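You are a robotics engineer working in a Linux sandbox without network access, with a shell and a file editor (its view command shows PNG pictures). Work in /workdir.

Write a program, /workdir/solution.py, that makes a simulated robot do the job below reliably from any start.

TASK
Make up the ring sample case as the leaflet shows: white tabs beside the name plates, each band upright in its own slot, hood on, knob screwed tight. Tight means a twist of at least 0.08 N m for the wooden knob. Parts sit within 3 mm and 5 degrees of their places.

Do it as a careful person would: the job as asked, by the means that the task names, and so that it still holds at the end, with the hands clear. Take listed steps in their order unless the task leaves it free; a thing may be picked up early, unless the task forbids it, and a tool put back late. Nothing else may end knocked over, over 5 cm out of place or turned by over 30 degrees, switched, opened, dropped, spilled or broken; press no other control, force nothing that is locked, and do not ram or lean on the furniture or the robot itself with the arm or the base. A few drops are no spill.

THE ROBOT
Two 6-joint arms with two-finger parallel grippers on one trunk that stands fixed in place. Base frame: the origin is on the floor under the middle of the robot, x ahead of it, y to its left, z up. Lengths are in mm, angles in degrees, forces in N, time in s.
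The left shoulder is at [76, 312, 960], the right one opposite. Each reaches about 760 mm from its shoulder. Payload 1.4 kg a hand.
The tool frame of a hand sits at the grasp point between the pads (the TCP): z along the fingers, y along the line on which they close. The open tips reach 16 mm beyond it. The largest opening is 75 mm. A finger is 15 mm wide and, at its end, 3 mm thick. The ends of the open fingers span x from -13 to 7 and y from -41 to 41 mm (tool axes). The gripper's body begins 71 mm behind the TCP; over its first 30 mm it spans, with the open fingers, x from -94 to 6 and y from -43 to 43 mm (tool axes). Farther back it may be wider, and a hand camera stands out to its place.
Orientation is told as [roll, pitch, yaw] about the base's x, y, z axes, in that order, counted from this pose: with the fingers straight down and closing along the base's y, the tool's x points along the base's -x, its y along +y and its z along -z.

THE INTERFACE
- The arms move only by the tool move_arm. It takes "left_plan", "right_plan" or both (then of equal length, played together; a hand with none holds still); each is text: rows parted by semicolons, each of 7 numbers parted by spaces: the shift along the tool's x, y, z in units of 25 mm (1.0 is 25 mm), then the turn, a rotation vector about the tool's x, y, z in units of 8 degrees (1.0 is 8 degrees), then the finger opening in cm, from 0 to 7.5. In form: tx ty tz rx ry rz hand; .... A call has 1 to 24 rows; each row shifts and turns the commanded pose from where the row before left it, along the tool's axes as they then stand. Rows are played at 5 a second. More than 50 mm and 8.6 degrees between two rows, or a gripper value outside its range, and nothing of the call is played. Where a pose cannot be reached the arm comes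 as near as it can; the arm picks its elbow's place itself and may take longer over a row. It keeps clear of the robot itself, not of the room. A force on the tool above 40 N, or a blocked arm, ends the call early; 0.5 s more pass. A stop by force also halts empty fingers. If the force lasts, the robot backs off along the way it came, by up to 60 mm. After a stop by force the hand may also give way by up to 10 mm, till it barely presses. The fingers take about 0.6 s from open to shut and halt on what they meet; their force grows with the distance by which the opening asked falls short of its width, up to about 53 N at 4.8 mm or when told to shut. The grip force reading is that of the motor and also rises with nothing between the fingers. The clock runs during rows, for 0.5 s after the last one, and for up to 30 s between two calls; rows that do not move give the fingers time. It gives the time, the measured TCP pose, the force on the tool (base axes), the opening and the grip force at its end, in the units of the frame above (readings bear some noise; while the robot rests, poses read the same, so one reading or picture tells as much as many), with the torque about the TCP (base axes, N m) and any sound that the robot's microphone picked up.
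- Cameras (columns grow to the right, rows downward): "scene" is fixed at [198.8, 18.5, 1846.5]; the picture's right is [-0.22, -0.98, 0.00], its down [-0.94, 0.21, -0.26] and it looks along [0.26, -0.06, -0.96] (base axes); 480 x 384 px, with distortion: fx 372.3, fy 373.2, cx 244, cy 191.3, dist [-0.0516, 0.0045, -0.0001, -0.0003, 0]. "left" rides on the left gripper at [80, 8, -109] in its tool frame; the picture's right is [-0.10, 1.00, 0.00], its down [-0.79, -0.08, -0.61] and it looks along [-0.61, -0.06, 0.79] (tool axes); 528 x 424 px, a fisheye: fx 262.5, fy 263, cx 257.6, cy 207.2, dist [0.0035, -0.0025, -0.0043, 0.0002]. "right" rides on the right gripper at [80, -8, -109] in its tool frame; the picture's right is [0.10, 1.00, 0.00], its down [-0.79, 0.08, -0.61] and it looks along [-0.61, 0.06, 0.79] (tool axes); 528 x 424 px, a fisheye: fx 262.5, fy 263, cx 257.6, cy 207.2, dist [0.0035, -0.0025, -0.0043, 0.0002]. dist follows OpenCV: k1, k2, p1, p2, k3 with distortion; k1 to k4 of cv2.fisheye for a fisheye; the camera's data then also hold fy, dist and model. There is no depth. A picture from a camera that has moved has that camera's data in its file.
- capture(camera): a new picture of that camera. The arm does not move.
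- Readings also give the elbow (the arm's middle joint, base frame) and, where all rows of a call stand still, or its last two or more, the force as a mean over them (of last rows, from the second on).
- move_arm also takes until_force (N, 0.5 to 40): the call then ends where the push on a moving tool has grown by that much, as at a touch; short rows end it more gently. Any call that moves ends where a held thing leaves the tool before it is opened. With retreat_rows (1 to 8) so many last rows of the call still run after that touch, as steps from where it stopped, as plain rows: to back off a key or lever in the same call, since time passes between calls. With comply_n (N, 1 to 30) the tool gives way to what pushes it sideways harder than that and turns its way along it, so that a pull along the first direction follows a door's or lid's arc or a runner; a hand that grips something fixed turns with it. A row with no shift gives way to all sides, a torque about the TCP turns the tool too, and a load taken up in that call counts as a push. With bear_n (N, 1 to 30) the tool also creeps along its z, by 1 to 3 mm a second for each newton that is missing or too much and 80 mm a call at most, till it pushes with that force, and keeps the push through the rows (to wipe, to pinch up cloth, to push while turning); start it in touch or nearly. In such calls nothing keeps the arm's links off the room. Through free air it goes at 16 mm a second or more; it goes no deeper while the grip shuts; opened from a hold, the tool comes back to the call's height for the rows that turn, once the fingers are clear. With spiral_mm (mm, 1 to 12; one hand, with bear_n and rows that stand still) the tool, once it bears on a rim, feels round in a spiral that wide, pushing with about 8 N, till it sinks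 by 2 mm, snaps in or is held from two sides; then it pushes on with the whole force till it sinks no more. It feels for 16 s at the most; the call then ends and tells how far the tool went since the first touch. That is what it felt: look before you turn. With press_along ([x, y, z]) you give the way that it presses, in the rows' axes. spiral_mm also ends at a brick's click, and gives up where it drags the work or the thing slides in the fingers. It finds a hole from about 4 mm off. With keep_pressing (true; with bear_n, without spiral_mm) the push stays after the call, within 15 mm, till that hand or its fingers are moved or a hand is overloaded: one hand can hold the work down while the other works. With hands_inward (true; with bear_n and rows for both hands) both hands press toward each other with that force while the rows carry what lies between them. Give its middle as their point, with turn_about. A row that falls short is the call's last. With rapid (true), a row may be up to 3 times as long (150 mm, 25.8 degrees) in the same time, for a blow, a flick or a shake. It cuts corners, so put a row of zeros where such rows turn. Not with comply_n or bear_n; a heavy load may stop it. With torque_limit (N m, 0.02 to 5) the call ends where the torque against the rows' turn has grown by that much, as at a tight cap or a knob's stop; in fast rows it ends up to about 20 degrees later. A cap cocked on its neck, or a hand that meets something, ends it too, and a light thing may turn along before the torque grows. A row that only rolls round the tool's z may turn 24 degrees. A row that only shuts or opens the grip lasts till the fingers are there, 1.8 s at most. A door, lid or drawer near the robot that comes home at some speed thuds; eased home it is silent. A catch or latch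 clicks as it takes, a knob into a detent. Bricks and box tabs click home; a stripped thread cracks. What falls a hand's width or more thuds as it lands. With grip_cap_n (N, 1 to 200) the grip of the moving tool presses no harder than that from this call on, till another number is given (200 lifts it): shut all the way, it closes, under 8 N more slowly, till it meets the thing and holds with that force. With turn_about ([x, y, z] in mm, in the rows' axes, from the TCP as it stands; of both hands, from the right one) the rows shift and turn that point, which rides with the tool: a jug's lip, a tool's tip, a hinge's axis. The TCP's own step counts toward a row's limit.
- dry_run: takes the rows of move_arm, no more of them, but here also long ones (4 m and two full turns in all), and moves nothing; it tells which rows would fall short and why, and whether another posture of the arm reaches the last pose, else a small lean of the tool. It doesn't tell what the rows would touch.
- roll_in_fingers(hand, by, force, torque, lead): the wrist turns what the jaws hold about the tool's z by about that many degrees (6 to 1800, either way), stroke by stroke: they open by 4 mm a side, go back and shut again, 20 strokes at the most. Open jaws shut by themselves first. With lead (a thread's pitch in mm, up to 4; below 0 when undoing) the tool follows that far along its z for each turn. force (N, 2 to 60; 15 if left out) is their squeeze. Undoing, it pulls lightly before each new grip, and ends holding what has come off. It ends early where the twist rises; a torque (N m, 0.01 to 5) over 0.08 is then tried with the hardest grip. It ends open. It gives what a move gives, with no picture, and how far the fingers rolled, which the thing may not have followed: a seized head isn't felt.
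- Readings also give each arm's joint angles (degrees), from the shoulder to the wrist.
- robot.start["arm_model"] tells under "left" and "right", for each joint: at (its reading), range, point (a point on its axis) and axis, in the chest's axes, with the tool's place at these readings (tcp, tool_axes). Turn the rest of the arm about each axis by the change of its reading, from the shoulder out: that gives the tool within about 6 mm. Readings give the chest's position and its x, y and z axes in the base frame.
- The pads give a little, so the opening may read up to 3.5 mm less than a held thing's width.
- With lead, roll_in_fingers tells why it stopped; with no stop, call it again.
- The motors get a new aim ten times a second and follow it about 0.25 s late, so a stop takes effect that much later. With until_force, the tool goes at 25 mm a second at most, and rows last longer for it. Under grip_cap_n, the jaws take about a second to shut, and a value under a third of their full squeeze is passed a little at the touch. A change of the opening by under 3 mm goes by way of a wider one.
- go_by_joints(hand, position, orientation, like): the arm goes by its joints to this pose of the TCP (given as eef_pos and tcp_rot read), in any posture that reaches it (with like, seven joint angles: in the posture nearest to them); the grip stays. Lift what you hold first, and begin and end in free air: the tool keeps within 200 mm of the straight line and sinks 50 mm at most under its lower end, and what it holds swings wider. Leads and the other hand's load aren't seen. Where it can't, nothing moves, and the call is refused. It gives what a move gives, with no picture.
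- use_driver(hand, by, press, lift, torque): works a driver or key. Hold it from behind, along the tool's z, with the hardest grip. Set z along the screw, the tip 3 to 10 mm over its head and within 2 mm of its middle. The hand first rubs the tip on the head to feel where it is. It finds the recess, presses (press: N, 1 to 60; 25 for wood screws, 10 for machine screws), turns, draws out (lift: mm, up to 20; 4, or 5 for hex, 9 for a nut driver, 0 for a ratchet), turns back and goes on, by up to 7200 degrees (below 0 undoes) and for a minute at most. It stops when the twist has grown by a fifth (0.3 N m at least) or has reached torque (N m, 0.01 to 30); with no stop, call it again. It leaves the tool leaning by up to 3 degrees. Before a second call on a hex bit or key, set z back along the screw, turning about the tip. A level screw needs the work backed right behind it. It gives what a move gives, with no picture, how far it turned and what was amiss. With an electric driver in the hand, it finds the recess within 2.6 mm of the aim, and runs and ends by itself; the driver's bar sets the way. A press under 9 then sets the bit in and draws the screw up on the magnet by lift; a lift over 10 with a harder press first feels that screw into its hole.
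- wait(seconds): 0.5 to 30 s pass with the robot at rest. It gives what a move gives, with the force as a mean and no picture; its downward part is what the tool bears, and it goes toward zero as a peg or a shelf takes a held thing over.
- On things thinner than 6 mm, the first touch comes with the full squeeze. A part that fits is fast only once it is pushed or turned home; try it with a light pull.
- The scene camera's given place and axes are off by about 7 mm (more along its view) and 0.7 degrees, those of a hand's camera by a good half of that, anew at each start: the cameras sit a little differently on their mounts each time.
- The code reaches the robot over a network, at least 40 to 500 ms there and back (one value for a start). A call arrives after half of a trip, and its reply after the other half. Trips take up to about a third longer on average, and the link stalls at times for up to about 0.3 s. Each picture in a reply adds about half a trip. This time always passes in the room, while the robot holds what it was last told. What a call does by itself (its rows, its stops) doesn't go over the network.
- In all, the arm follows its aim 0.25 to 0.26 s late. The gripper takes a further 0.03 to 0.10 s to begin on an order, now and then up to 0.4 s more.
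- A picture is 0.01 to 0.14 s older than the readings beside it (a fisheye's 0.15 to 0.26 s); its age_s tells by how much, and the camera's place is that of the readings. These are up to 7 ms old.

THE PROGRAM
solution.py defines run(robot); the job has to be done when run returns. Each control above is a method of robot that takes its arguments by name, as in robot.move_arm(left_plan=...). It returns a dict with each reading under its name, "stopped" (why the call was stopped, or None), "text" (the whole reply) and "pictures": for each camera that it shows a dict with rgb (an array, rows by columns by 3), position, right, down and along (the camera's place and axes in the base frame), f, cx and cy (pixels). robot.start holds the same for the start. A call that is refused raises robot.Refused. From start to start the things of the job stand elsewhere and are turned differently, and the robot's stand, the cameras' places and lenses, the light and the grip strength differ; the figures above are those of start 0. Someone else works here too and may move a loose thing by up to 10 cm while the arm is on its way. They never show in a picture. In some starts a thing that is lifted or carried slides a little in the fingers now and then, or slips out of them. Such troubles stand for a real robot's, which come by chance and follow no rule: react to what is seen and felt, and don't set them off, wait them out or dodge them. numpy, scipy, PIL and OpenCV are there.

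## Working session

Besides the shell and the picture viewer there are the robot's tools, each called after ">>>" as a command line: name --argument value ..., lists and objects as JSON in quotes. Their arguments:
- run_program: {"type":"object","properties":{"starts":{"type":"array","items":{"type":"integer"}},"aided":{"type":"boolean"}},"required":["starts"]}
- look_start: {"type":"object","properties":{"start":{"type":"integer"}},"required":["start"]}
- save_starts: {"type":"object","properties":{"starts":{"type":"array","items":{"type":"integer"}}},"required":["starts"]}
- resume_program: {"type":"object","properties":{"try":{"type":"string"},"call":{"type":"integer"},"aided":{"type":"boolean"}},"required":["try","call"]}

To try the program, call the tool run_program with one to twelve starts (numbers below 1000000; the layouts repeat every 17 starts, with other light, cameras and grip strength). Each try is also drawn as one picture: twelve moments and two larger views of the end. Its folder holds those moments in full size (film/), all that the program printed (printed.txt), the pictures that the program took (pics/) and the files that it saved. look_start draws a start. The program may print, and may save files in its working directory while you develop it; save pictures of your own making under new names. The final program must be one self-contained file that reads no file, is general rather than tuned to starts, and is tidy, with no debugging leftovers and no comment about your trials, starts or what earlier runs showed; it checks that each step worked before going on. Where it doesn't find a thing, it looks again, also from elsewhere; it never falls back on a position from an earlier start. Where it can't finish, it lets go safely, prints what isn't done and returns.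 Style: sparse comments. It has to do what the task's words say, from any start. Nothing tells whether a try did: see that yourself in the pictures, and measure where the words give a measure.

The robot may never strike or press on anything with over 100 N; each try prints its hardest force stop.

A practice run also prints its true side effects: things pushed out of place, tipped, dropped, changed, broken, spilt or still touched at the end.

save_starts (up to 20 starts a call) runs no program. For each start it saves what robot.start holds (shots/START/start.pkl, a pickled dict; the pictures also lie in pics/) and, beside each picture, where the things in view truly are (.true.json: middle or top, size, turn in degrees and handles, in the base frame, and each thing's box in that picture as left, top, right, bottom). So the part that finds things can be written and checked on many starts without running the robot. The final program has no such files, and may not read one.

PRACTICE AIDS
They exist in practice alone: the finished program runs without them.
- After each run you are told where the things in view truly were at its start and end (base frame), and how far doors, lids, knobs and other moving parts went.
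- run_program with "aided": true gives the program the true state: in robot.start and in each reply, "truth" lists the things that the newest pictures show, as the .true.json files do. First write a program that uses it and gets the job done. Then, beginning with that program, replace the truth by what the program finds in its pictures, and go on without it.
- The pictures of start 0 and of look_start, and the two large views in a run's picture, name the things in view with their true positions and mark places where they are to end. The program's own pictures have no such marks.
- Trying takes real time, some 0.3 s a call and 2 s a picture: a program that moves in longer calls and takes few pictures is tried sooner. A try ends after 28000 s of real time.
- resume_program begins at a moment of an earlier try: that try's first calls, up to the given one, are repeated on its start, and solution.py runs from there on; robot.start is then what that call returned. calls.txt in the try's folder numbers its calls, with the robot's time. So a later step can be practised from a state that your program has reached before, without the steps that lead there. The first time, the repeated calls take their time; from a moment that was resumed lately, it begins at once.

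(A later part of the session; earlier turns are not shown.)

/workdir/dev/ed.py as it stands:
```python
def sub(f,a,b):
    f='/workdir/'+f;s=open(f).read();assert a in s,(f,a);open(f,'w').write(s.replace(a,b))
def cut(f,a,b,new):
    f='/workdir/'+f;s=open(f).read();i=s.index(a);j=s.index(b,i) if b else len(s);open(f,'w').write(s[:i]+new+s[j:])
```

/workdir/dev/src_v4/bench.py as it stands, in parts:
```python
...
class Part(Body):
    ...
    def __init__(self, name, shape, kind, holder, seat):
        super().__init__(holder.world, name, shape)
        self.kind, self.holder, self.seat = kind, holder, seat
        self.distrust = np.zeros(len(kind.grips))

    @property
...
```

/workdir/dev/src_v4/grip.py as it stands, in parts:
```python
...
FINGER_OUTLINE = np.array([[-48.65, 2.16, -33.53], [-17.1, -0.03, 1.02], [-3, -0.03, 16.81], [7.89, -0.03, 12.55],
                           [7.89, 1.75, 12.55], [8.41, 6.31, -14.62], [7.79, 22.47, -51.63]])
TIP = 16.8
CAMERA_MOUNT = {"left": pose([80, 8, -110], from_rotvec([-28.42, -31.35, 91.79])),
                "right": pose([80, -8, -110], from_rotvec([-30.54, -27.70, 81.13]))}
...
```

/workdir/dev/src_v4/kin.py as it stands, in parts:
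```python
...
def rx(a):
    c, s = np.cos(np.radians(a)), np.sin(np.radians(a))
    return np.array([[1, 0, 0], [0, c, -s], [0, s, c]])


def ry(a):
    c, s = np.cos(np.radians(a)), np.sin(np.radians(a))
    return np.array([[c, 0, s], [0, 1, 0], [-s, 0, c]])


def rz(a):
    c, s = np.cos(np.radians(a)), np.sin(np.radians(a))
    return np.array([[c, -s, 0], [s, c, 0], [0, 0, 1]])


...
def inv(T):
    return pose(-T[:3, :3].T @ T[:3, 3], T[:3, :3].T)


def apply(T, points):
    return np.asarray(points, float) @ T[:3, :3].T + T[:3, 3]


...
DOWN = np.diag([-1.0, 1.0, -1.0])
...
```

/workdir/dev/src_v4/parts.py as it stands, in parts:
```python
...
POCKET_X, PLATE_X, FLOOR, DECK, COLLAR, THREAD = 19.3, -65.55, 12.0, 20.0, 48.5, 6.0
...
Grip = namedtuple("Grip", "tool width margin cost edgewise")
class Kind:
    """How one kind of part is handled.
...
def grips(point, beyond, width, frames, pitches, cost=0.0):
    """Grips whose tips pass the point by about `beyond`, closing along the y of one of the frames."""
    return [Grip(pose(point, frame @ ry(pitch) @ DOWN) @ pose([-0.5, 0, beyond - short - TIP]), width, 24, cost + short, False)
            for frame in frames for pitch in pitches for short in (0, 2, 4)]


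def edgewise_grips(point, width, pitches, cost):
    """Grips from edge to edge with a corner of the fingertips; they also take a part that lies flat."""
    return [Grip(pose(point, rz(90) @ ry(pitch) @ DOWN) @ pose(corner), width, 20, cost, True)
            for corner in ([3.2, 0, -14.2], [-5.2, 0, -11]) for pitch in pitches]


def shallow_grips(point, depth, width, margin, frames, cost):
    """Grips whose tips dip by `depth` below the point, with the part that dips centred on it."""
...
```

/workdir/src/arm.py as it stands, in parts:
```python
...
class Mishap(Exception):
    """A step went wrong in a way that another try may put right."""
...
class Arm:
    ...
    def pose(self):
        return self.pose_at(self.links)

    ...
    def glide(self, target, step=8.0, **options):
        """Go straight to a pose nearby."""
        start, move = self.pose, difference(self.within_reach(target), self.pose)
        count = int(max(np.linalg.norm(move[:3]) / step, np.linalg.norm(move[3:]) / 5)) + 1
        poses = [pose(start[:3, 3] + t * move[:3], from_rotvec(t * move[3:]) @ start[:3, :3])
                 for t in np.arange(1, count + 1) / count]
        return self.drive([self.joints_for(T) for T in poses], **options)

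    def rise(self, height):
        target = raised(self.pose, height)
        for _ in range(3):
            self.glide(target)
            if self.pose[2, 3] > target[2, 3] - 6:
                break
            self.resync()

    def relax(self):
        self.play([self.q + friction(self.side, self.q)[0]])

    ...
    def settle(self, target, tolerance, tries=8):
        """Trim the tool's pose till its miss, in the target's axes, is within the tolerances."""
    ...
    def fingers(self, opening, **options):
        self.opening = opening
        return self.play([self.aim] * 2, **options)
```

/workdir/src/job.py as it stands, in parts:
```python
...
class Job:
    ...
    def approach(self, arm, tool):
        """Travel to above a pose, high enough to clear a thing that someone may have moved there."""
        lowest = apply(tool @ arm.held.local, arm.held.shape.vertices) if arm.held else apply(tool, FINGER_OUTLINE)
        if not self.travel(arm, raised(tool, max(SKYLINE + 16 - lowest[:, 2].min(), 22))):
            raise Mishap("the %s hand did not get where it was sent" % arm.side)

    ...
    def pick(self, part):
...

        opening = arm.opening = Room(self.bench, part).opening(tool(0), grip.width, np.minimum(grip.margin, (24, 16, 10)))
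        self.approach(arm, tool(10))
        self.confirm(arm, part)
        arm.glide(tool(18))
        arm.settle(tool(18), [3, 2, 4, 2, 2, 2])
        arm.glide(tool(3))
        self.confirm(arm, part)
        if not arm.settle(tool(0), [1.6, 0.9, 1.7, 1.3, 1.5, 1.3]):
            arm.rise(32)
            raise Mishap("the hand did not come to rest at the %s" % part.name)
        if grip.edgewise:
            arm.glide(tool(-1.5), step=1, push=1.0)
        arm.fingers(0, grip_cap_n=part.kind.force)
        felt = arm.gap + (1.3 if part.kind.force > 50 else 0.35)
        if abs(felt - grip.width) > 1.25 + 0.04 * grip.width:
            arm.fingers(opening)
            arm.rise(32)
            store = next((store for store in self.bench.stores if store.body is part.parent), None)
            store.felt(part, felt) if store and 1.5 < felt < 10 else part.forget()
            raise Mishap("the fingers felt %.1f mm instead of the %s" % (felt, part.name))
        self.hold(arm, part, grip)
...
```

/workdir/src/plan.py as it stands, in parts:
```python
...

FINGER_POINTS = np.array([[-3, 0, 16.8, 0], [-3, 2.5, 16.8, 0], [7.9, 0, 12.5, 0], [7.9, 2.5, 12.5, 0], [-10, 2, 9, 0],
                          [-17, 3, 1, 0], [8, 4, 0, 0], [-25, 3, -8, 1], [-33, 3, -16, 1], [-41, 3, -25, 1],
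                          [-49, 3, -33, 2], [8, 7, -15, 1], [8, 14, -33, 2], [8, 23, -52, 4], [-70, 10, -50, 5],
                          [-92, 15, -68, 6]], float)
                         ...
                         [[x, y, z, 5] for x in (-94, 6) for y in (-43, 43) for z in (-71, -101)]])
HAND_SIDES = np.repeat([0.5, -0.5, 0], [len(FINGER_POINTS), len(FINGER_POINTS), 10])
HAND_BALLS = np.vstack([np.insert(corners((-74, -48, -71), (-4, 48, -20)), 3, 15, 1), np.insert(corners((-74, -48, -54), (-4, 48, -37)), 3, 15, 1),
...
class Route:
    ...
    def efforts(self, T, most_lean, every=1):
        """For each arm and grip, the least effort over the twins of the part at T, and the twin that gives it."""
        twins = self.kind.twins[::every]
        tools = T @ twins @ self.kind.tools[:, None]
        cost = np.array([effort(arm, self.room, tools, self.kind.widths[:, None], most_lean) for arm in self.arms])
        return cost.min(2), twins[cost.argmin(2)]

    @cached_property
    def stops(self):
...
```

```bash
cd /workdir/dev; python - <<'E'
from ed import *
sub('src/grip.py','TIP = 16.8\n','''PAD_OUTLINE = np.array([[-48.7, 0, -33.5], [-17, 0, 1], [-9, 0, 16.8], [4, 0, 16.8], [7.5, 0, 8], [8, 0, -15]])
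TIP = 16.8
''')
cut('src/plan.py','FINGER_POINTS = ','HAND_SIDES','''FINGER_POINTS = np.array([[-9, 0, 16.8, 0], [-9, 2.8, 16.8, 0], [4, 0, 16.8, 0], [4, 2.8, 16.8, 0], [-2.5, 1.5, 15, 1.8],
                          [-10.5, 2, 10, 2], [-14, 2, 3, 2], [-19, 2, -3, 2], [-25, 3, -9, 3], [-33, 3, -17, 3], [-41, 3, -26, 3],
                          [-49, 3, -34, 3], [5, 2, 9, 2], [6, 3, 1, 2], [6, 4, -7, 2], [7, 7, -15, 2], [8, 14, -33, 2],
                          [8, 23, -52, 4], [-70, 10, -50, 5], [-92, 15, -68, 15]])
HAND_POINTS = np.vstack([FINGER_POINTS, FINGER_POINTS * [1, -1, 1, 1], [[84, 0, -114, 14], [-44, 0, -166, 55]],
                         [[x, y, z, 5] for x in (-94, 6) for y in (-43, 43) for z in (-71, -101)], [[84, 22, -114, 12], [84, -22, -114, 12]]])
''')
sub('src/plan.py','len(FINGER_POINTS), 10]','len(FINGER_POINTS), 12]')
sub('src/job.py','else apply(tool, FINGER_OUTLINE)','else apply(tool, PAD_OUTLINE)')
cut('src/parts.py','def edgewise_grips','','''def shallow_grips(point, depth, width, frames, pitches, cost=0.0, margin=24, edgewise=False):
    """Grips whose tips dip by `depth` below the point, down the z of a frame, with the part that dips centred on it."""
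    outline = np.vstack([np.linspace(a, b, 30) for a, b in zip(PAD_OUTLINE, PAD_OUTLINE[1:])])
    result = []
    for pitch in pitches:
        x, _, z = ry(pitch) @ DOWN @ outline.T
        dipped = x[z < z.min() + depth]
        tool = pose([-(dipped.min() + dipped.max()) / 2, 0, -z.min() - depth], ry(pitch) @ DOWN)
        result += [Grip(pose(point, frame) @ tool, width, margin, cost, edgewise) for frame in frames]
    return result


def edgewise_grips(point, width, thickness, frames):
    """Grips from edge to edge, for the part standing and for it lying flat. The pitches span a quarter turn, to stand it up."""
    return [grip for stance, depth in ((rx(0), 2), (rx(90), thickness / 2))
            for grip in shallow_grips(point, depth, width, [stance @ R for R in frames], range(-53, 38, 10), 90, 20, True)]


ACROSS, LENGTHWISE, PITCHES = (rz(0), rz(180)), (rz(90), rz(270)), range(-50, 41, 5)
BAR_KIND = Kind([grip for x in (-40, -20, 0, 20, 40) for grip in grips([x, 0, 10], 0, 30, ACROSS, PITCHES, x * x / 150)]
                + shallow_grips([52.25, 0, 20], 7, 15.5, LENGTHWISE, PITCHES, 120, 5.5), [rz(0)], 8, 4, 25)
PLATE_KIND = Kind(grips([0, 0, 14], 1, 4, [rz(0)], PITCHES) + edgewise_grips([0, 0, 15], 30, 4, LENGTHWISE), ACROSS, 8, 10, 20)
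HOOD_KIND = Kind(shallow_grips([0, 0, COLLAR + 5], 4.3, 6, [rz(a) for a in range(0, 360, 15)], range(-40, 21, 5)), ACROSS, 8, 2, 200)
KNOB_KIND = Kind(grips([0, 0, 16.5], 8, 26, [rz(0)], range(-180, 180, 5)), [rz(a) for a in range(0, 360, 10)], 2.5, 2, 14)


def band_kind(width):
    return Kind(grips([0, 0, 0], 0.5, width, [rz(0)], [0]) + edgewise_grips([0, 0, 0], 21, width, [rz(90)]),
                [frame @ ry(a) for frame in ACROSS for a in range(0, 360, 6)], 9.5, 13, 15)
''')
cut('src/job.py','''        if not arm.settle(tool(0), [1.6''','''        arm.fingers(0, grip_cap_n=part.kind.force)''','''        arm.settle(tool(3 * grip.edgewise), [1.6, 0.9, 1.7, 1.3, 1.5, 1.3])
        if grip.edgewise:
            arm.glide(tool(-1.5), step=1, push=0.5)
            arm.relax()
        if np.linalg.norm(apply(inv(tool(0)) @ arm.pose, [0, 0, TIP]) - [0, 0, TIP]) > 5:
            arm.rise(32)
            part.awkward.append(tool(0))
            raise Mishap("the hand did not come to rest at the %s" % part.name)
''')
sub('src/bench.py','''        self.distrust = np.zeros(len(kind.grips))
''','''        self.distrust, self.awkward = np.zeros(len(kind.grips)), []
''')
sub('src/plan.py','''for arm in self.arms])
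        return cost.min(2)''','''for arm in self.arms])
        for failed in self.part.awkward:
            cost += 100 * np.exp(-np.sum(((tools - failed) * [2, 2, 2, 0.03]) ** 2, (-1, -2)))
        return cost.min(2)''')
sub('src/job.py','''            arm.rise(32)
            store =''','''            arm.rise(32)
            part.awkward.append(tool(0))
            store =''')
E
cd ../runs; sed -n '/DROP of medium white/,$p' 028_start94/out.txt | grep -E "pose|recover" | cut -c1-70 | head -12;  sed -n '/DROP of medium white/,$p' 028_start94/out.txt | grep -B1 "pose 1" | grep look | cut -c1-12 | tr '\n' ' '; grep -A22 "look 809" 028_start96/out.txt | grep -E "pose|Try" | cut -c1-80
```

```text
  -- recover medium white gold band call 738 t 1545 cpu 146
   pose 1 [302.9 -69.3 762.6] up [ 0.  0. -1.] clarity 0.48 
   pose 2 [271.3 -69.8 731.6] up [-0.   1.  -0.1] clarity 0.00 
   pose 1 [296.8 -32.5 762.5] up [ 0.  0. -1.] clarity 0.47 
   pose 2 [267.7 -23.4 732.1] up [0.1 1.  0.1] clarity 0.00 
   pose 1 [ 311.1 -111.2  762.5] up [ 0.  0. -1.] clarity 0.36 
   pose 2 [ 365.4 -110.1  760.4] up [0.2 0.3 0.9] clarity 0.00 
   pose 1 [ 414.8 -142.1  762.2] up [0.1 0.1 1. ] clarity 0.26 
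   pose 2 [ 416.2 -111.4  748.3] up [0.1 1.  0. ] clarity 0.00 
   pose 1 [ 363.3 -269.1  762. ] up [-0.9  0.4  0.1] clarity 0.00 
   pose 1 [257.1 192.3 750.2] up [-0.3 -0.2 -0.9] clarity 0.22 
   pose 2 [268.6 213.5 735.2] up [0. 1. 0.] clarity 0.00 
 look 741 l   look 769 r   look 779 r   look 791 r   look 794 r   look 797 r   look 801 l   look 805 r  Trying again: the fingers felt 0.3 mm instead of the narrow white gold band
   pose 1 [561.3  62.9 773.7] up [-0.2  0.2 -1. ] clarity 0.39 
   pose 2 [565.8  61.4 774.5] up [ 0.  0. -1.] clarity 0.22 
   pose 3 [566.3  61.8 773.5] up [0. 0. 1.] clarity 0.19 
   pose 1 [634.3  53.  750.1] up [-0.2 -0.1  1. ] clarity 0.25 
   pose 2 [641.9  50.8 741.5] up [0. 1. 0.] clarity 0.47 
   pose 3 [642.1  50.7 741.5] up [0. 1. 0.] clarity 0.44 
```

```bash
cd /workdir; ls; ls dev; wc -l src/*.py; cat dev/build.sh
```

```text
dev
pics
runs
shots
solution.py
src
start0
a.png
an1.py
an2.py
an3.py
an4.py
b.png
build.sh
casefits.pkl
crops.py
d1.py
d2.py
d3.py
d4.py
d8.pkl
data.py
dr.py
e10.py
e11.py
e2.py
e3.py
e4.py
e5.py
e6.py
e7.py
e8.py
e9.py
ed.py
ew.py
exp_base.py
feas.py
fing.py
fit7.py
fitcase.py
fitgeo.py
fits7.pkl
g1.py
g2.py
g3.py
g4.py
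g5.py
k1.py
k2.py
layouts.json
layouts.py
lib.py
lib_old.py
located.pkl
m0.png
m1.png
m1.py
mk.sh
mm.py
mont.py
mounts.pkl
off.py
order
p1.py
p2.py
q1.py
rp.py
s0.png
s1.py
s2.py
s3.py
s4.py
s5.py
spy.py
src_old
src_v2
src_v3
src_v4
st.py
sum.sh
t1.py
t2.py
t3.py
t4.py
t5.py
t6.py
v1.py
x_all.py
x_d1.py
x_data.py
x_drop.py
x_hi.py
x_probe.py
xb.py
   263 src/arm.py
   187 src/bench.py
    91 src/cam.py
    75 src/find.py
    82 src/grip.py
   452 src/job.py
   144 src/kin.py
   178 src/locate.py
    90 src/parts.py
   181 src/plan.py
   200 src/shapes.py
   169 src/world.py
  2112 total
# usage: build.sh [final | try call]
cd /workdir
(for f in $(cat dev/order); do cat src/$f.py; done
if [ "$1" != final ]; then echo; if [ -n "$1" ]; then echo "RESUME=('$1',$2)"; else echo "RESUME=None"; fi; cat dev/spy.py; [ -n "$3" ] && cat dev/$3; fi) > solution.py
python -m pyflakes solution.py 2>/dev/null | head; python -c "import solution"
```

```bash
cd /workdir; cat src/job.py
```

```text
# ----------------------------------------------------------------- the job

SURVEY = [(310, 330, -10, 0), (310, 230, -10, 0), (290, 80, -10, -15)]
FURTHER_SURVEY = [(250, 200, 0, -30), (250, 400, 0, 20), (500, 400, -35, 10), (500, 230, -35, -10), (440, 40, -35, -35)]
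LOOKOUTS = [(0, 0, 0), (0, 0, 80), (-130, 130, 0), (-130, -130, 0), (120, 130, 0), (120, -130, 0), (0, 330, 0), (0, -330, 0)]
IN_SEAT, SEATED = [1, 1, 1.5, 2, 2, 2], [2, 2, 2.2, 4, 4, 4]
TIGHT = 0.18


class Job:
    def __init__(self, robot):
        self.robot, self.bench = robot, Bench()
        self.arms = [Arm(robot, self.bench.world, side) for side in SHOULDER]
        self.busy, self.direct = None, True
        self.todo = [*self.bench.bars.values(), *self.bench.plates, *self.bench.bands, self.bench.hood, self.bench.knob]

    # Getting about

    def park(self, arm):
        posture = np.array([np.sign(SHOULDER[arm.side][1]) * 45, 0, 100, 75, 0, 0])
        arm.drive(Room(self.bench, arm.held).path(arm, arm.pose_at(posture)))

    def travel(self, arm, target):
        """Go to a pose over whatever lies on the way; tells whether the hand got there."""
        if self.busy not in (None, arm):
            self.park(self.busy)
        self.busy = arm
        for _ in range(2):
            arm.drive(Room(self.bench, arm.held).path(arm, target))
            arm.resync()
            if np.linalg.norm(difference(arm.within_reach(target), arm.pose)[:3]) < 12:
                return True
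        return False

    def approach(self, arm, tool):
        """Travel to above a pose, high enough to clear a thing that someone may have moved there."""
        lowest = apply(tool @ arm.held.local, arm.held.shape.vertices) if arm.held else apply(tool, PAD_OUTLINE)
        if not self.travel(arm, raised(tool, max(SKYLINE + 16 - lowest[:, 2].min(), 22))):
            raise Mishap("the %s hand did not get where it was sent" % arm.side)

    def overlook(self, arm, x, y, pitch, yaw):
        mirror = np.sign(SHOULDER[arm.side][1])
        self.travel(arm, pose([x, mirror * y, 980], from_rpy([0, pitch, mirror * yaw])))

    def view(self, arm, point, distance, turn=0.0, slant=8):
        """Bring the hand's camera above a point, so that the fingers do not hide it."""
        offset = pose([0.25 * distance - 80, 0, 110 - distance])
        for lean in range(slant, -30, -6):
            T = arm.within_reach(pose(point, rz(arm.bearing(point) + turn) @ ry(-lean) @ DOWN) @ offset, point)
            if body_clearance(T) > 15:
                break
        arm.opening = arm.opening if arm.held else 75.0
        self.travel(arm, T)

    def face(self, arm, point, distance, T):
        """View a point at a slant, along the y of a pose."""
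        self.view(arm, point, distance, (heading(T[:, 1:]) - arm.bearing(point) + 90) % 180 - 90, 34)

    def nearest_arm(self, point):
        return min(self.arms, key=lambda arm: np.linalg.norm(point - SHOULDER[arm.side]) - 120 * (arm is self.busy))

    # Finding things

    def survey(self):
        for arm in self.arms[::-1]:
            pictures = []
            for place, opening in zip(SURVEY, (75.0, 50.0, 75.0)):
                arm.opening = opening
                self.overlook(arm, *place)
                pictures.append(arm.capture())
            arm.mount = find_mount(arm.side, pictures)
            for place in SURVEY[::-1] + FURTHER_SURVEY[3:4]:
                self.overlook(arm, *place)
                self.bench.scan(arm)
                arm.opening = 0.0
        for body in self.bench.large:
            self.find(body)
        for store in self.bench.stores:
            store.assign()

    def find(self, body):
        for place in SURVEY[2:] + FURTHER_SURVEY + SURVEY[:2]:
            for arm in sorted(self.arms, key=lambda arm: arm is not self.busy):
                if body.known:
                    return
                if arm.held is not self.bench.hood:
                    self.overlook(arm, *place)
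                    self.bench.scan(arm)
        if not body.known:
            raise Unable("the %s was not found" % body.name)

    def confirm(self, arm, body, *others):
        """Look at a body; if the thing on the table that carries it has gone, find that again."""
        root, before = body.carriers[-1], body.pose
        picture, seen = self.bench.look(arm, body, *others)
        gone = root in self.bench.large and not any(root in other.carriers for other in seen)
        if gone:
            if arm.held is self.bench.hood:
                arm = self.arms[arm is self.arms[0]]
            for distance, turn in ((230, 0), (300, 60)):
                self.view(arm, root.middle, distance, turn)
                if root in self.bench.look(arm, root)[1]:
                    break
            else:
                root.forget()
                self.recover(root) if isinstance(root, Part) else self.find(root)
        change = difference(body.pose, before)
        if gone or np.linalg.norm(change[:3]) > 25 or np.linalg.norm(change[3:]) > 10:
            raise Mishap("the %s was not where it had been" % root.name)
        return picture, seen

    def examine(self, part, T):
        """Look from three sides for a part near a pose, and take in how it lies; false if it is not there."""
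        bench, point, clues = self.bench, apply(T, part.shape.middle), []
        arm, distance = self.nearest_arm(point), 170 + 0.6 * part.shape.radius
        seat = part.rest if part.parent is part.holder else part.seat
        part.forget()
        for turn in (70, -70, 0):
            if turn or abs(T[2, 1]) > 0.8:
                self.view(arm, point, distance, turn)
            else:
                self.face(arm, point, distance, T)
            clues.append(bench.clue(arm, bench.look(arm)[0], part))
            if len(clues) > 1:
                T, clarity, seated = best_pose(clues, bench.relief(), T, part.shape.radius + 15, part.holder.pose @ seat)
                if clarity < 0.08 * len(clues):
                    return False
        if part in bench.plates:
            T = right_way_up(clues, T)
        if seated and (T[2, 2] > 0.9 or part not in bench.plates):
            part.put(part.holder, seat, IN_SEAT)
        else:
            part.put(None, T, [1, 1, 1, 1.5, 1.5, 1.5])
            bench.world.tie(arm, part)
        return True

    def recover(self, part):
        """Search for a part that has fallen or gone, beginning where it was last."""
        bench, dismissed = self.bench, []
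        for dx, dy, turn in LOOKOUTS:
            near = pose(np.clip(part.last[:3, 3] + [dx, dy, 0], [260, -480, 0], [620, 560, TABLE]), part.last[:3, :3])
            arm = self.nearest_arm(near[:3, 3])
            self.view(arm, near[:3, 3], 290, turn)
            overview = bench.clue(arm, bench.look(arm)[0], part)
            for _ in range(3):
                overview.dismiss(dismissed)
                T, clarity, _ = best_pose([overview], bench.relief(), near, 230, part.goal)
                if clarity < 0.15:
                    break
                if self.examine(part, T):
                    return
                dismissed.append(apply(T, part.shape.middle))
        if part not in bench.large:
            raise Unable("the %s was not found" % part.name)
        self.find(part)

    def take_stock(self, store):
        """Tell by their colour and width which parts stand in the slots."""
        for turn in (0, 70, -70, 30, -30, 0, 50):
            arm = self.nearest_arm(store.body.middle)
            self.view(arm, store.body.middle, 190, turn)
            with suppress(Mishap):
                store.study(self.confirm(arm, store.body)[0], arm.camera)
            if store.looks.min() >= 2:
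                return store.assign()
        raise Unable("the parts on the %s could not be told apart" % store.body.name)

    # Moving parts

    def pick(self, part):
        arm, grip, self.direct = Route(self.bench, self.arms, part).pickup()
        if not grip:
            return self.drag(part)

        def tool(height):
            return raised(part.pose @ grip.tool, height)

        opening = arm.opening = Room(self.bench, part).opening(tool(0), grip.width, np.minimum(grip.margin, (24, 16, 10)))
        self.approach(arm, tool(10))
        self.confirm(arm, part)
        arm.glide(tool(18))
        arm.settle(tool(18), [3, 2, 4, 2, 2, 2])
        arm.glide(tool(3))
        self.confirm(arm, part)
        arm.settle(tool(3 * grip.edgewise), [1.6, 0.9, 1.7, 1.3, 1.5, 1.3])
        if grip.edgewise:
            arm.glide(tool(-1.5), step=1, push=0.5)
            arm.relax()
        if np.linalg.norm(apply(inv(tool(0)) @ arm.pose, [0, 0, TIP]) - [0, 0, TIP]) > 5:
            arm.rise(32)
            part.awkward.append(tool(0))
            raise Mishap("the hand did not come to rest at the %s" % part.name)
        arm.fingers(0, grip_cap_n=part.kind.force)
        felt = arm.gap + (1.3 if part.kind.force > 50 else 0.35)
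        if abs(felt - grip.width) > 1.25 + 0.04 * grip.width:
            arm.fingers(opening)
            arm.rise(32)
            part.awkward.append(tool(0))
            store = next((store for store in self.bench.stores if store.body is part.parent), None)
            store.felt(part, felt) if store and 1.5 < felt < 10 else part.forget()
            raise Mishap("the fingers felt %.1f mm instead of the %s" % (felt, part.name))
        self.hold(arm, part, grip)
        arm.rise(32)

    def drag(self, part):
        """Slide a part that no hand can take as it lies, with the fingertips on its top."""
        arm = self.nearest_arm(part.middle)
        tool, shift = Route(self.bench, self.arms, part).slide(arm)
        touch, arm.opening = inv(part.pose) @ tool, 0.0
        self.approach(arm, tool)
        self.confirm(arm, part)
        arm.glide(raised(part.pose @ touch, 5))
        arm.settle(raised(part.pose @ touch, 4), [2, 2, 2, 3, 3, 3])
        arm.glide(raised(part.pose @ touch, -2), step=2, push=2.0)
        arm.glide(shifted(arm.pose, shift), step=4, push=2.0)
        arm.relax()
        arm.rise(32)
        part.put(None, shifted(part.pose, shift), planar(0, 0))
        part.forget()

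    def hold(self, arm, part, grip):
        """The pads square the part to themselves; along them, it stays as it was."""
        miss = inv(arm.pose) @ part.pose @ grip.tool
        tip = np.array([0, 0, TIP])
        rest = pose((apply(miss, tip) - tip) * [1, 0, 1]) @ about(tip, ry(rotvec(miss[:3, :3])[1])) @ inv(grip.tool)
        part.put(arm, rest, part.play(rest, 1.0))
        arm.held, arm.held_width = part, arm.gap

    def release(self, arm, parent, rest, sigma):
        part, arm.held = arm.held, None
        arm.relax()
        arm.fingers(Room(self.bench, part).opening(arm.pose, arm.gap, (18, 12, 7)))
        part.put(parent, rest, sigma)
        arm.rise(34)

    def set_down(self, arm):
        """Stand the held part on a free spot of the table."""
        part = arm.held
        stop = Route(self.bench, self.arms, part).stop(arm)

        def tool(height):
            return raised(stop, height) @ inv(part.local)

        self.approach(arm, tool(0))
        self.watch(arm, 1.0)
        if Room(self.bench, part).distance(apply(stop, part.shape.lattice), floor=0).min() < 6:
            raise Mishap("the spot for the %s is no longer free" % part.name)
        arm.glide(tool(7), step=5)
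        self.watch(arm, 0.3)
        arm.settle(tool(5), [4, 4, 1.5, 0.7, 0.7, 0.7])
        arm.glide(raised(arm.pose, tool(1.5)[2, 3] - arm.pose[2, 3]), step=1.5)
        self.release(arm, None, shifted(stop, (part.middle - apply(stop, part.shape.middle)) * [1, 1, 0]), planar(2, 2))
        self.bench.world.tie(arm, part)
        self.confirm(arm, part) if part.shape.radius > 40 else self.examine(part, part.pose)

    def watch(self, arm, slide, *others):
        """Look at the held part, which may have slid by about so many mm."""
        part = arm.held
        part.loosen(part.play(part.local, slide))
        return part in (self.confirm(arm, *others, part) if others else self.bench.look(arm, part))[1]

    def insert(self, arm):
        """Bring the held part over its seat and let it sink in; gives the seat as the part lies in it, if it went in."""
        part = arm.held
        kind, holder = part.kind, part.holder
        seats = part.seat @ kind.twins
        cost = effort(arm, Room(self.bench, part), pose(2 * UP) @ holder.pose @ seats @ inv(part.local), arm.gap, 1.5 * kind.lean + 2)
        if part is self.bench.knob:
            cost += 0.3 * np.minimum(np.roll(cost, 5) + np.roll(cost, 10), 150)
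        seat = seats[cost.argmin()]
        if not np.isfinite(cost.min()) or not clear_of_robot(arm, holder.pose @ seat @ inv(part.local)):
            return None

        def tool(height):
            mouth = apply(holder.pose @ part.seat, [0, 0, part.shape.lo[2] + kind.rim - 2])
            return arm.within_reach(raised(holder.pose @ seat, height) @ inv(part.local), mouth)

        def height():
            return part.pose[2, 3] - (holder.pose @ seat)[2, 3]

        def home():
            foot = apply(inv(holder.pose @ part.seat) @ part.pose @ inv(seat) @ part.seat, [0, 0, part.shape.lo[2] + 3])
            return height() < 4.5 and abs(foot[1]) < 2 and abs(foot[0]) < 2 + 0.3 * kind.rim

        self.approach(arm, tool(0))
        self.watch(arm, 2.5, holder)
        for attempt in range(4):
            arm.glide(tool(kind.rim + 4), step=5)
            arm.settle(tool(kind.rim + 3), [1, 1, 1, 0.6, 0.6, 0.6])
            for _ in range(3):
                self.watch(arm, 0.5, holder)
                moved = np.linalg.norm(difference(tool(kind.rim + 2), arm.pose)[:2])
                arm.settle(tool(kind.rim + 2), [0.4, 0.3, 1, 0.6, 0.6, 0.3])
                if moved < 1.5:
                    break
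            arm.glide(tool(kind.rim - 3), step=2, push=1.5)
            if height() < kind.rim - 1:
                arm.glide(tool(-1.5), step=2.5, push=2.0)
            self.watch(arm, 0.5, holder)
            if not home():
                arm.relax()
                arm.play([arm.aim] * 2, bear_n=5, spiral_mm=3, press_along=(-arm.pose[2, :3]).tolist())
                self.watch(arm, 1.5, holder)
            if home():
                return seat
            arm.rise(12)
        return None

    def deliver(self, arm):
        part = arm.held
        seat = self.insert(arm) if self.direct else None
        if seat is None:
            part.distrust += 70 * self.direct * (np.abs(part.kind.widths - arm.gap) < 4)
            self.direct = False
            return self.set_down(arm)
        if part is self.bench.knob:
            self.stroke(arm)
        self.release(arm, part.holder, seat, IN_SEAT)

    def shows_seated(self, arm, parts):
        """Those of the parts whose edges clearly show them in their seats."""
        seen = self.confirm(arm, parts[0].holder, *parts)[1]
        return [part for part in parts if seen.get(part, 0) > 0.42 and np.all(np.abs(difference(part.local, part.rest)) < SEATED)]

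    def install(self, part):
        """Take whichever step is next for the part, till it is seen in its seat."""
        for _ in range(30):
            try:
                if not part.known:
                    self.recover(part)
                elif part.parent in self.arms:
                    self.deliver(part.parent)
                elif part.parent is not part.holder:
                    self.pick(part)
                elif self.shows_seated(self.busy, [part]) or self.examine(part, part.pose) and part.parent is part.holder:
                    return self.tighten() if part is self.bench.knob else None
            except Mishap as mishap:
                print("Trying again:", mishap)
        raise Unable("the %s could not be put in its place" % part.name)

    def inspect(self):
        """Before the hood goes on, see that everything is still in its seat."""
        case, doubtful = self.bench.case, self.bench.plates + self.bench.bands
        for turn in (0, 90, 45):
            arm = self.nearest_arm(case.middle)
            self.face(arm, case.middle, 190, case.pose @ pose(R=rz(turn)))
            with suppress(Mishap):
                seated = self.shows_seated(arm, doubtful)
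                doubtful = [part for part in doubtful if part not in seated]
            if not doubtful:
                break
        for part in doubtful:
            self.install(part)

    # The knob

    def sweep(self, arm, tool, step):
        """The tool's poses as it turns about the stud, as far as the arm can follow."""
        stud = self.bench.hood.pose[:3, 3]
        tools = np.array([about(stud, rz(step * k)) @ tool for k in range(55)])
        able = np.isfinite(effort(arm, None, tools, 0, 0.5)) & (np.abs(arm.solve(tools)[0][:, 5]) < 106)
        return tools[:1 + np.argmin(np.append(able[1:], False))]

    def stroke(self, arm, angle=360):
        """Turn the knob between the fingers clockwise; gives the angle by which the hand turned."""
        start = arm.pose
        tools = self.sweep(arm, start, -4)[:1 + angle // 4]
        arm.drive([arm.joints_for(raised(T, -k / 90)) for k, T in enumerate(tools)], push=1.0)
        return (heading(start) - heading(arm.pose) + 20) % 360 - 20

    def twist_felt(self, arm):
        return np.mean([self.robot.wait(seconds=0.5)[arm.side + "_moment"][2] for _ in range(4)])

    def knob_grip(self):
        """The hand and its pose about the knob's foot from which it can turn the farthest."""
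        foot, options = apply(self.bench.hood.pose, [0, 0, COLLAR]), []
        for arm in self.arms:
            for grip, *_ in grips([0, 0, 16.5], 8, 26, [rz(arm.bearing(foot))], (0, -5, -10, -15, -20))[::3]:
                tools = self.sweep(arm, self.sweep(arm, shifted(grip, foot), 4)[-1], -4)
                options.append((len(tools) - 80 * (1 + grip[2, 2]) + 4 * (arm is self.busy), arm, tools[min(2, len(tools) - 1)]))
        _, arm, grip = max(options, key=first)
        return arm, shifted(grip, -foot)

    def tighten(self):
        """Run the knob down with a light grip, then turn it with a firmer one till the fingers slip on it."""
        knob, hood = self.bench.knob, self.bench.hood
        arm, grip = self.knob_grip()
        left, forces, proofs = knob.local[2, 3] - COLLAR, [24, 24, 24, 32, 32, 45, 45], 0

        def tool(height):
            return shifted(grip, apply(hood.pose, [0, 0, COLLAR + max(left, 0) + height]))

        arm.opening = 50.0
        self.approach(arm, tool(8))
        for _ in range(45):
            knob.put(hood, pose([0, 0, COLLAR + max(left, 0)]), [0.5, 0.5, 3, 0, 0, 0])
            if knob in self.confirm(arm, knob)[1]:
                left += 0.3 * (knob.local[2, 3] - COLLAR - max(left, 0))
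            if proofs == 2 or not forces:
                break
            arm.glide(tool(0))
            arm.settle(tool(0), [0.5, 0.5, 1, 0.7, 0.7, 2])
            arm.fingers(0, grip_cap_n=forces.pop(0) if left < -0.5 else KNOB_KIND.force)
            if arm.gap < 22:
                arm.fingers(50.0)
                knob.forget()
                raise Mishap("the knob is not on the stud")
            angle = self.stroke(arm, 28 if left < -0.5 else 360)
            if left >= -0.5:
                left -= angle / 360
            elif self.twist_felt(arm) > TIGHT:
                proofs += 1
            else:
                left, proofs = 0.0, 0
            arm.fingers(50.0)
            arm.drive([arm.joints_for(T) for T in self.sweep(arm, tool(4), -8)[int(max(angle, 0) / 8)::-1]])
            arm.resync()
        arm.rise(40)
        if proofs < 2:
            raise Unable("the knob is not tight")

    # The whole

    def work(self):
        while self.todo:
            for store in self.bench.stores:
                if self.todo[0] in store.parts and not store.looks.any():
                    self.take_stock(store)
            if self.todo[0] is self.bench.hood:
                self.inspect()
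            self.install(self.todo[0])
            self.todo.pop(0)

    def withdraw(self):
        for arm in self.arms:
            with suppress(Mishap, Unable):
                if arm.held:
                    self.set_down(arm)
        if self.busy:
            self.park(self.busy)


def run(robot):
    job = Job(robot)
    try:
        job.survey()
        job.work()
    except Unable as trouble:
        print("Stopped: %s. Not done: %s." % (trouble, ", ".join(part.name for part in job.todo)))
    job.withdraw()
```

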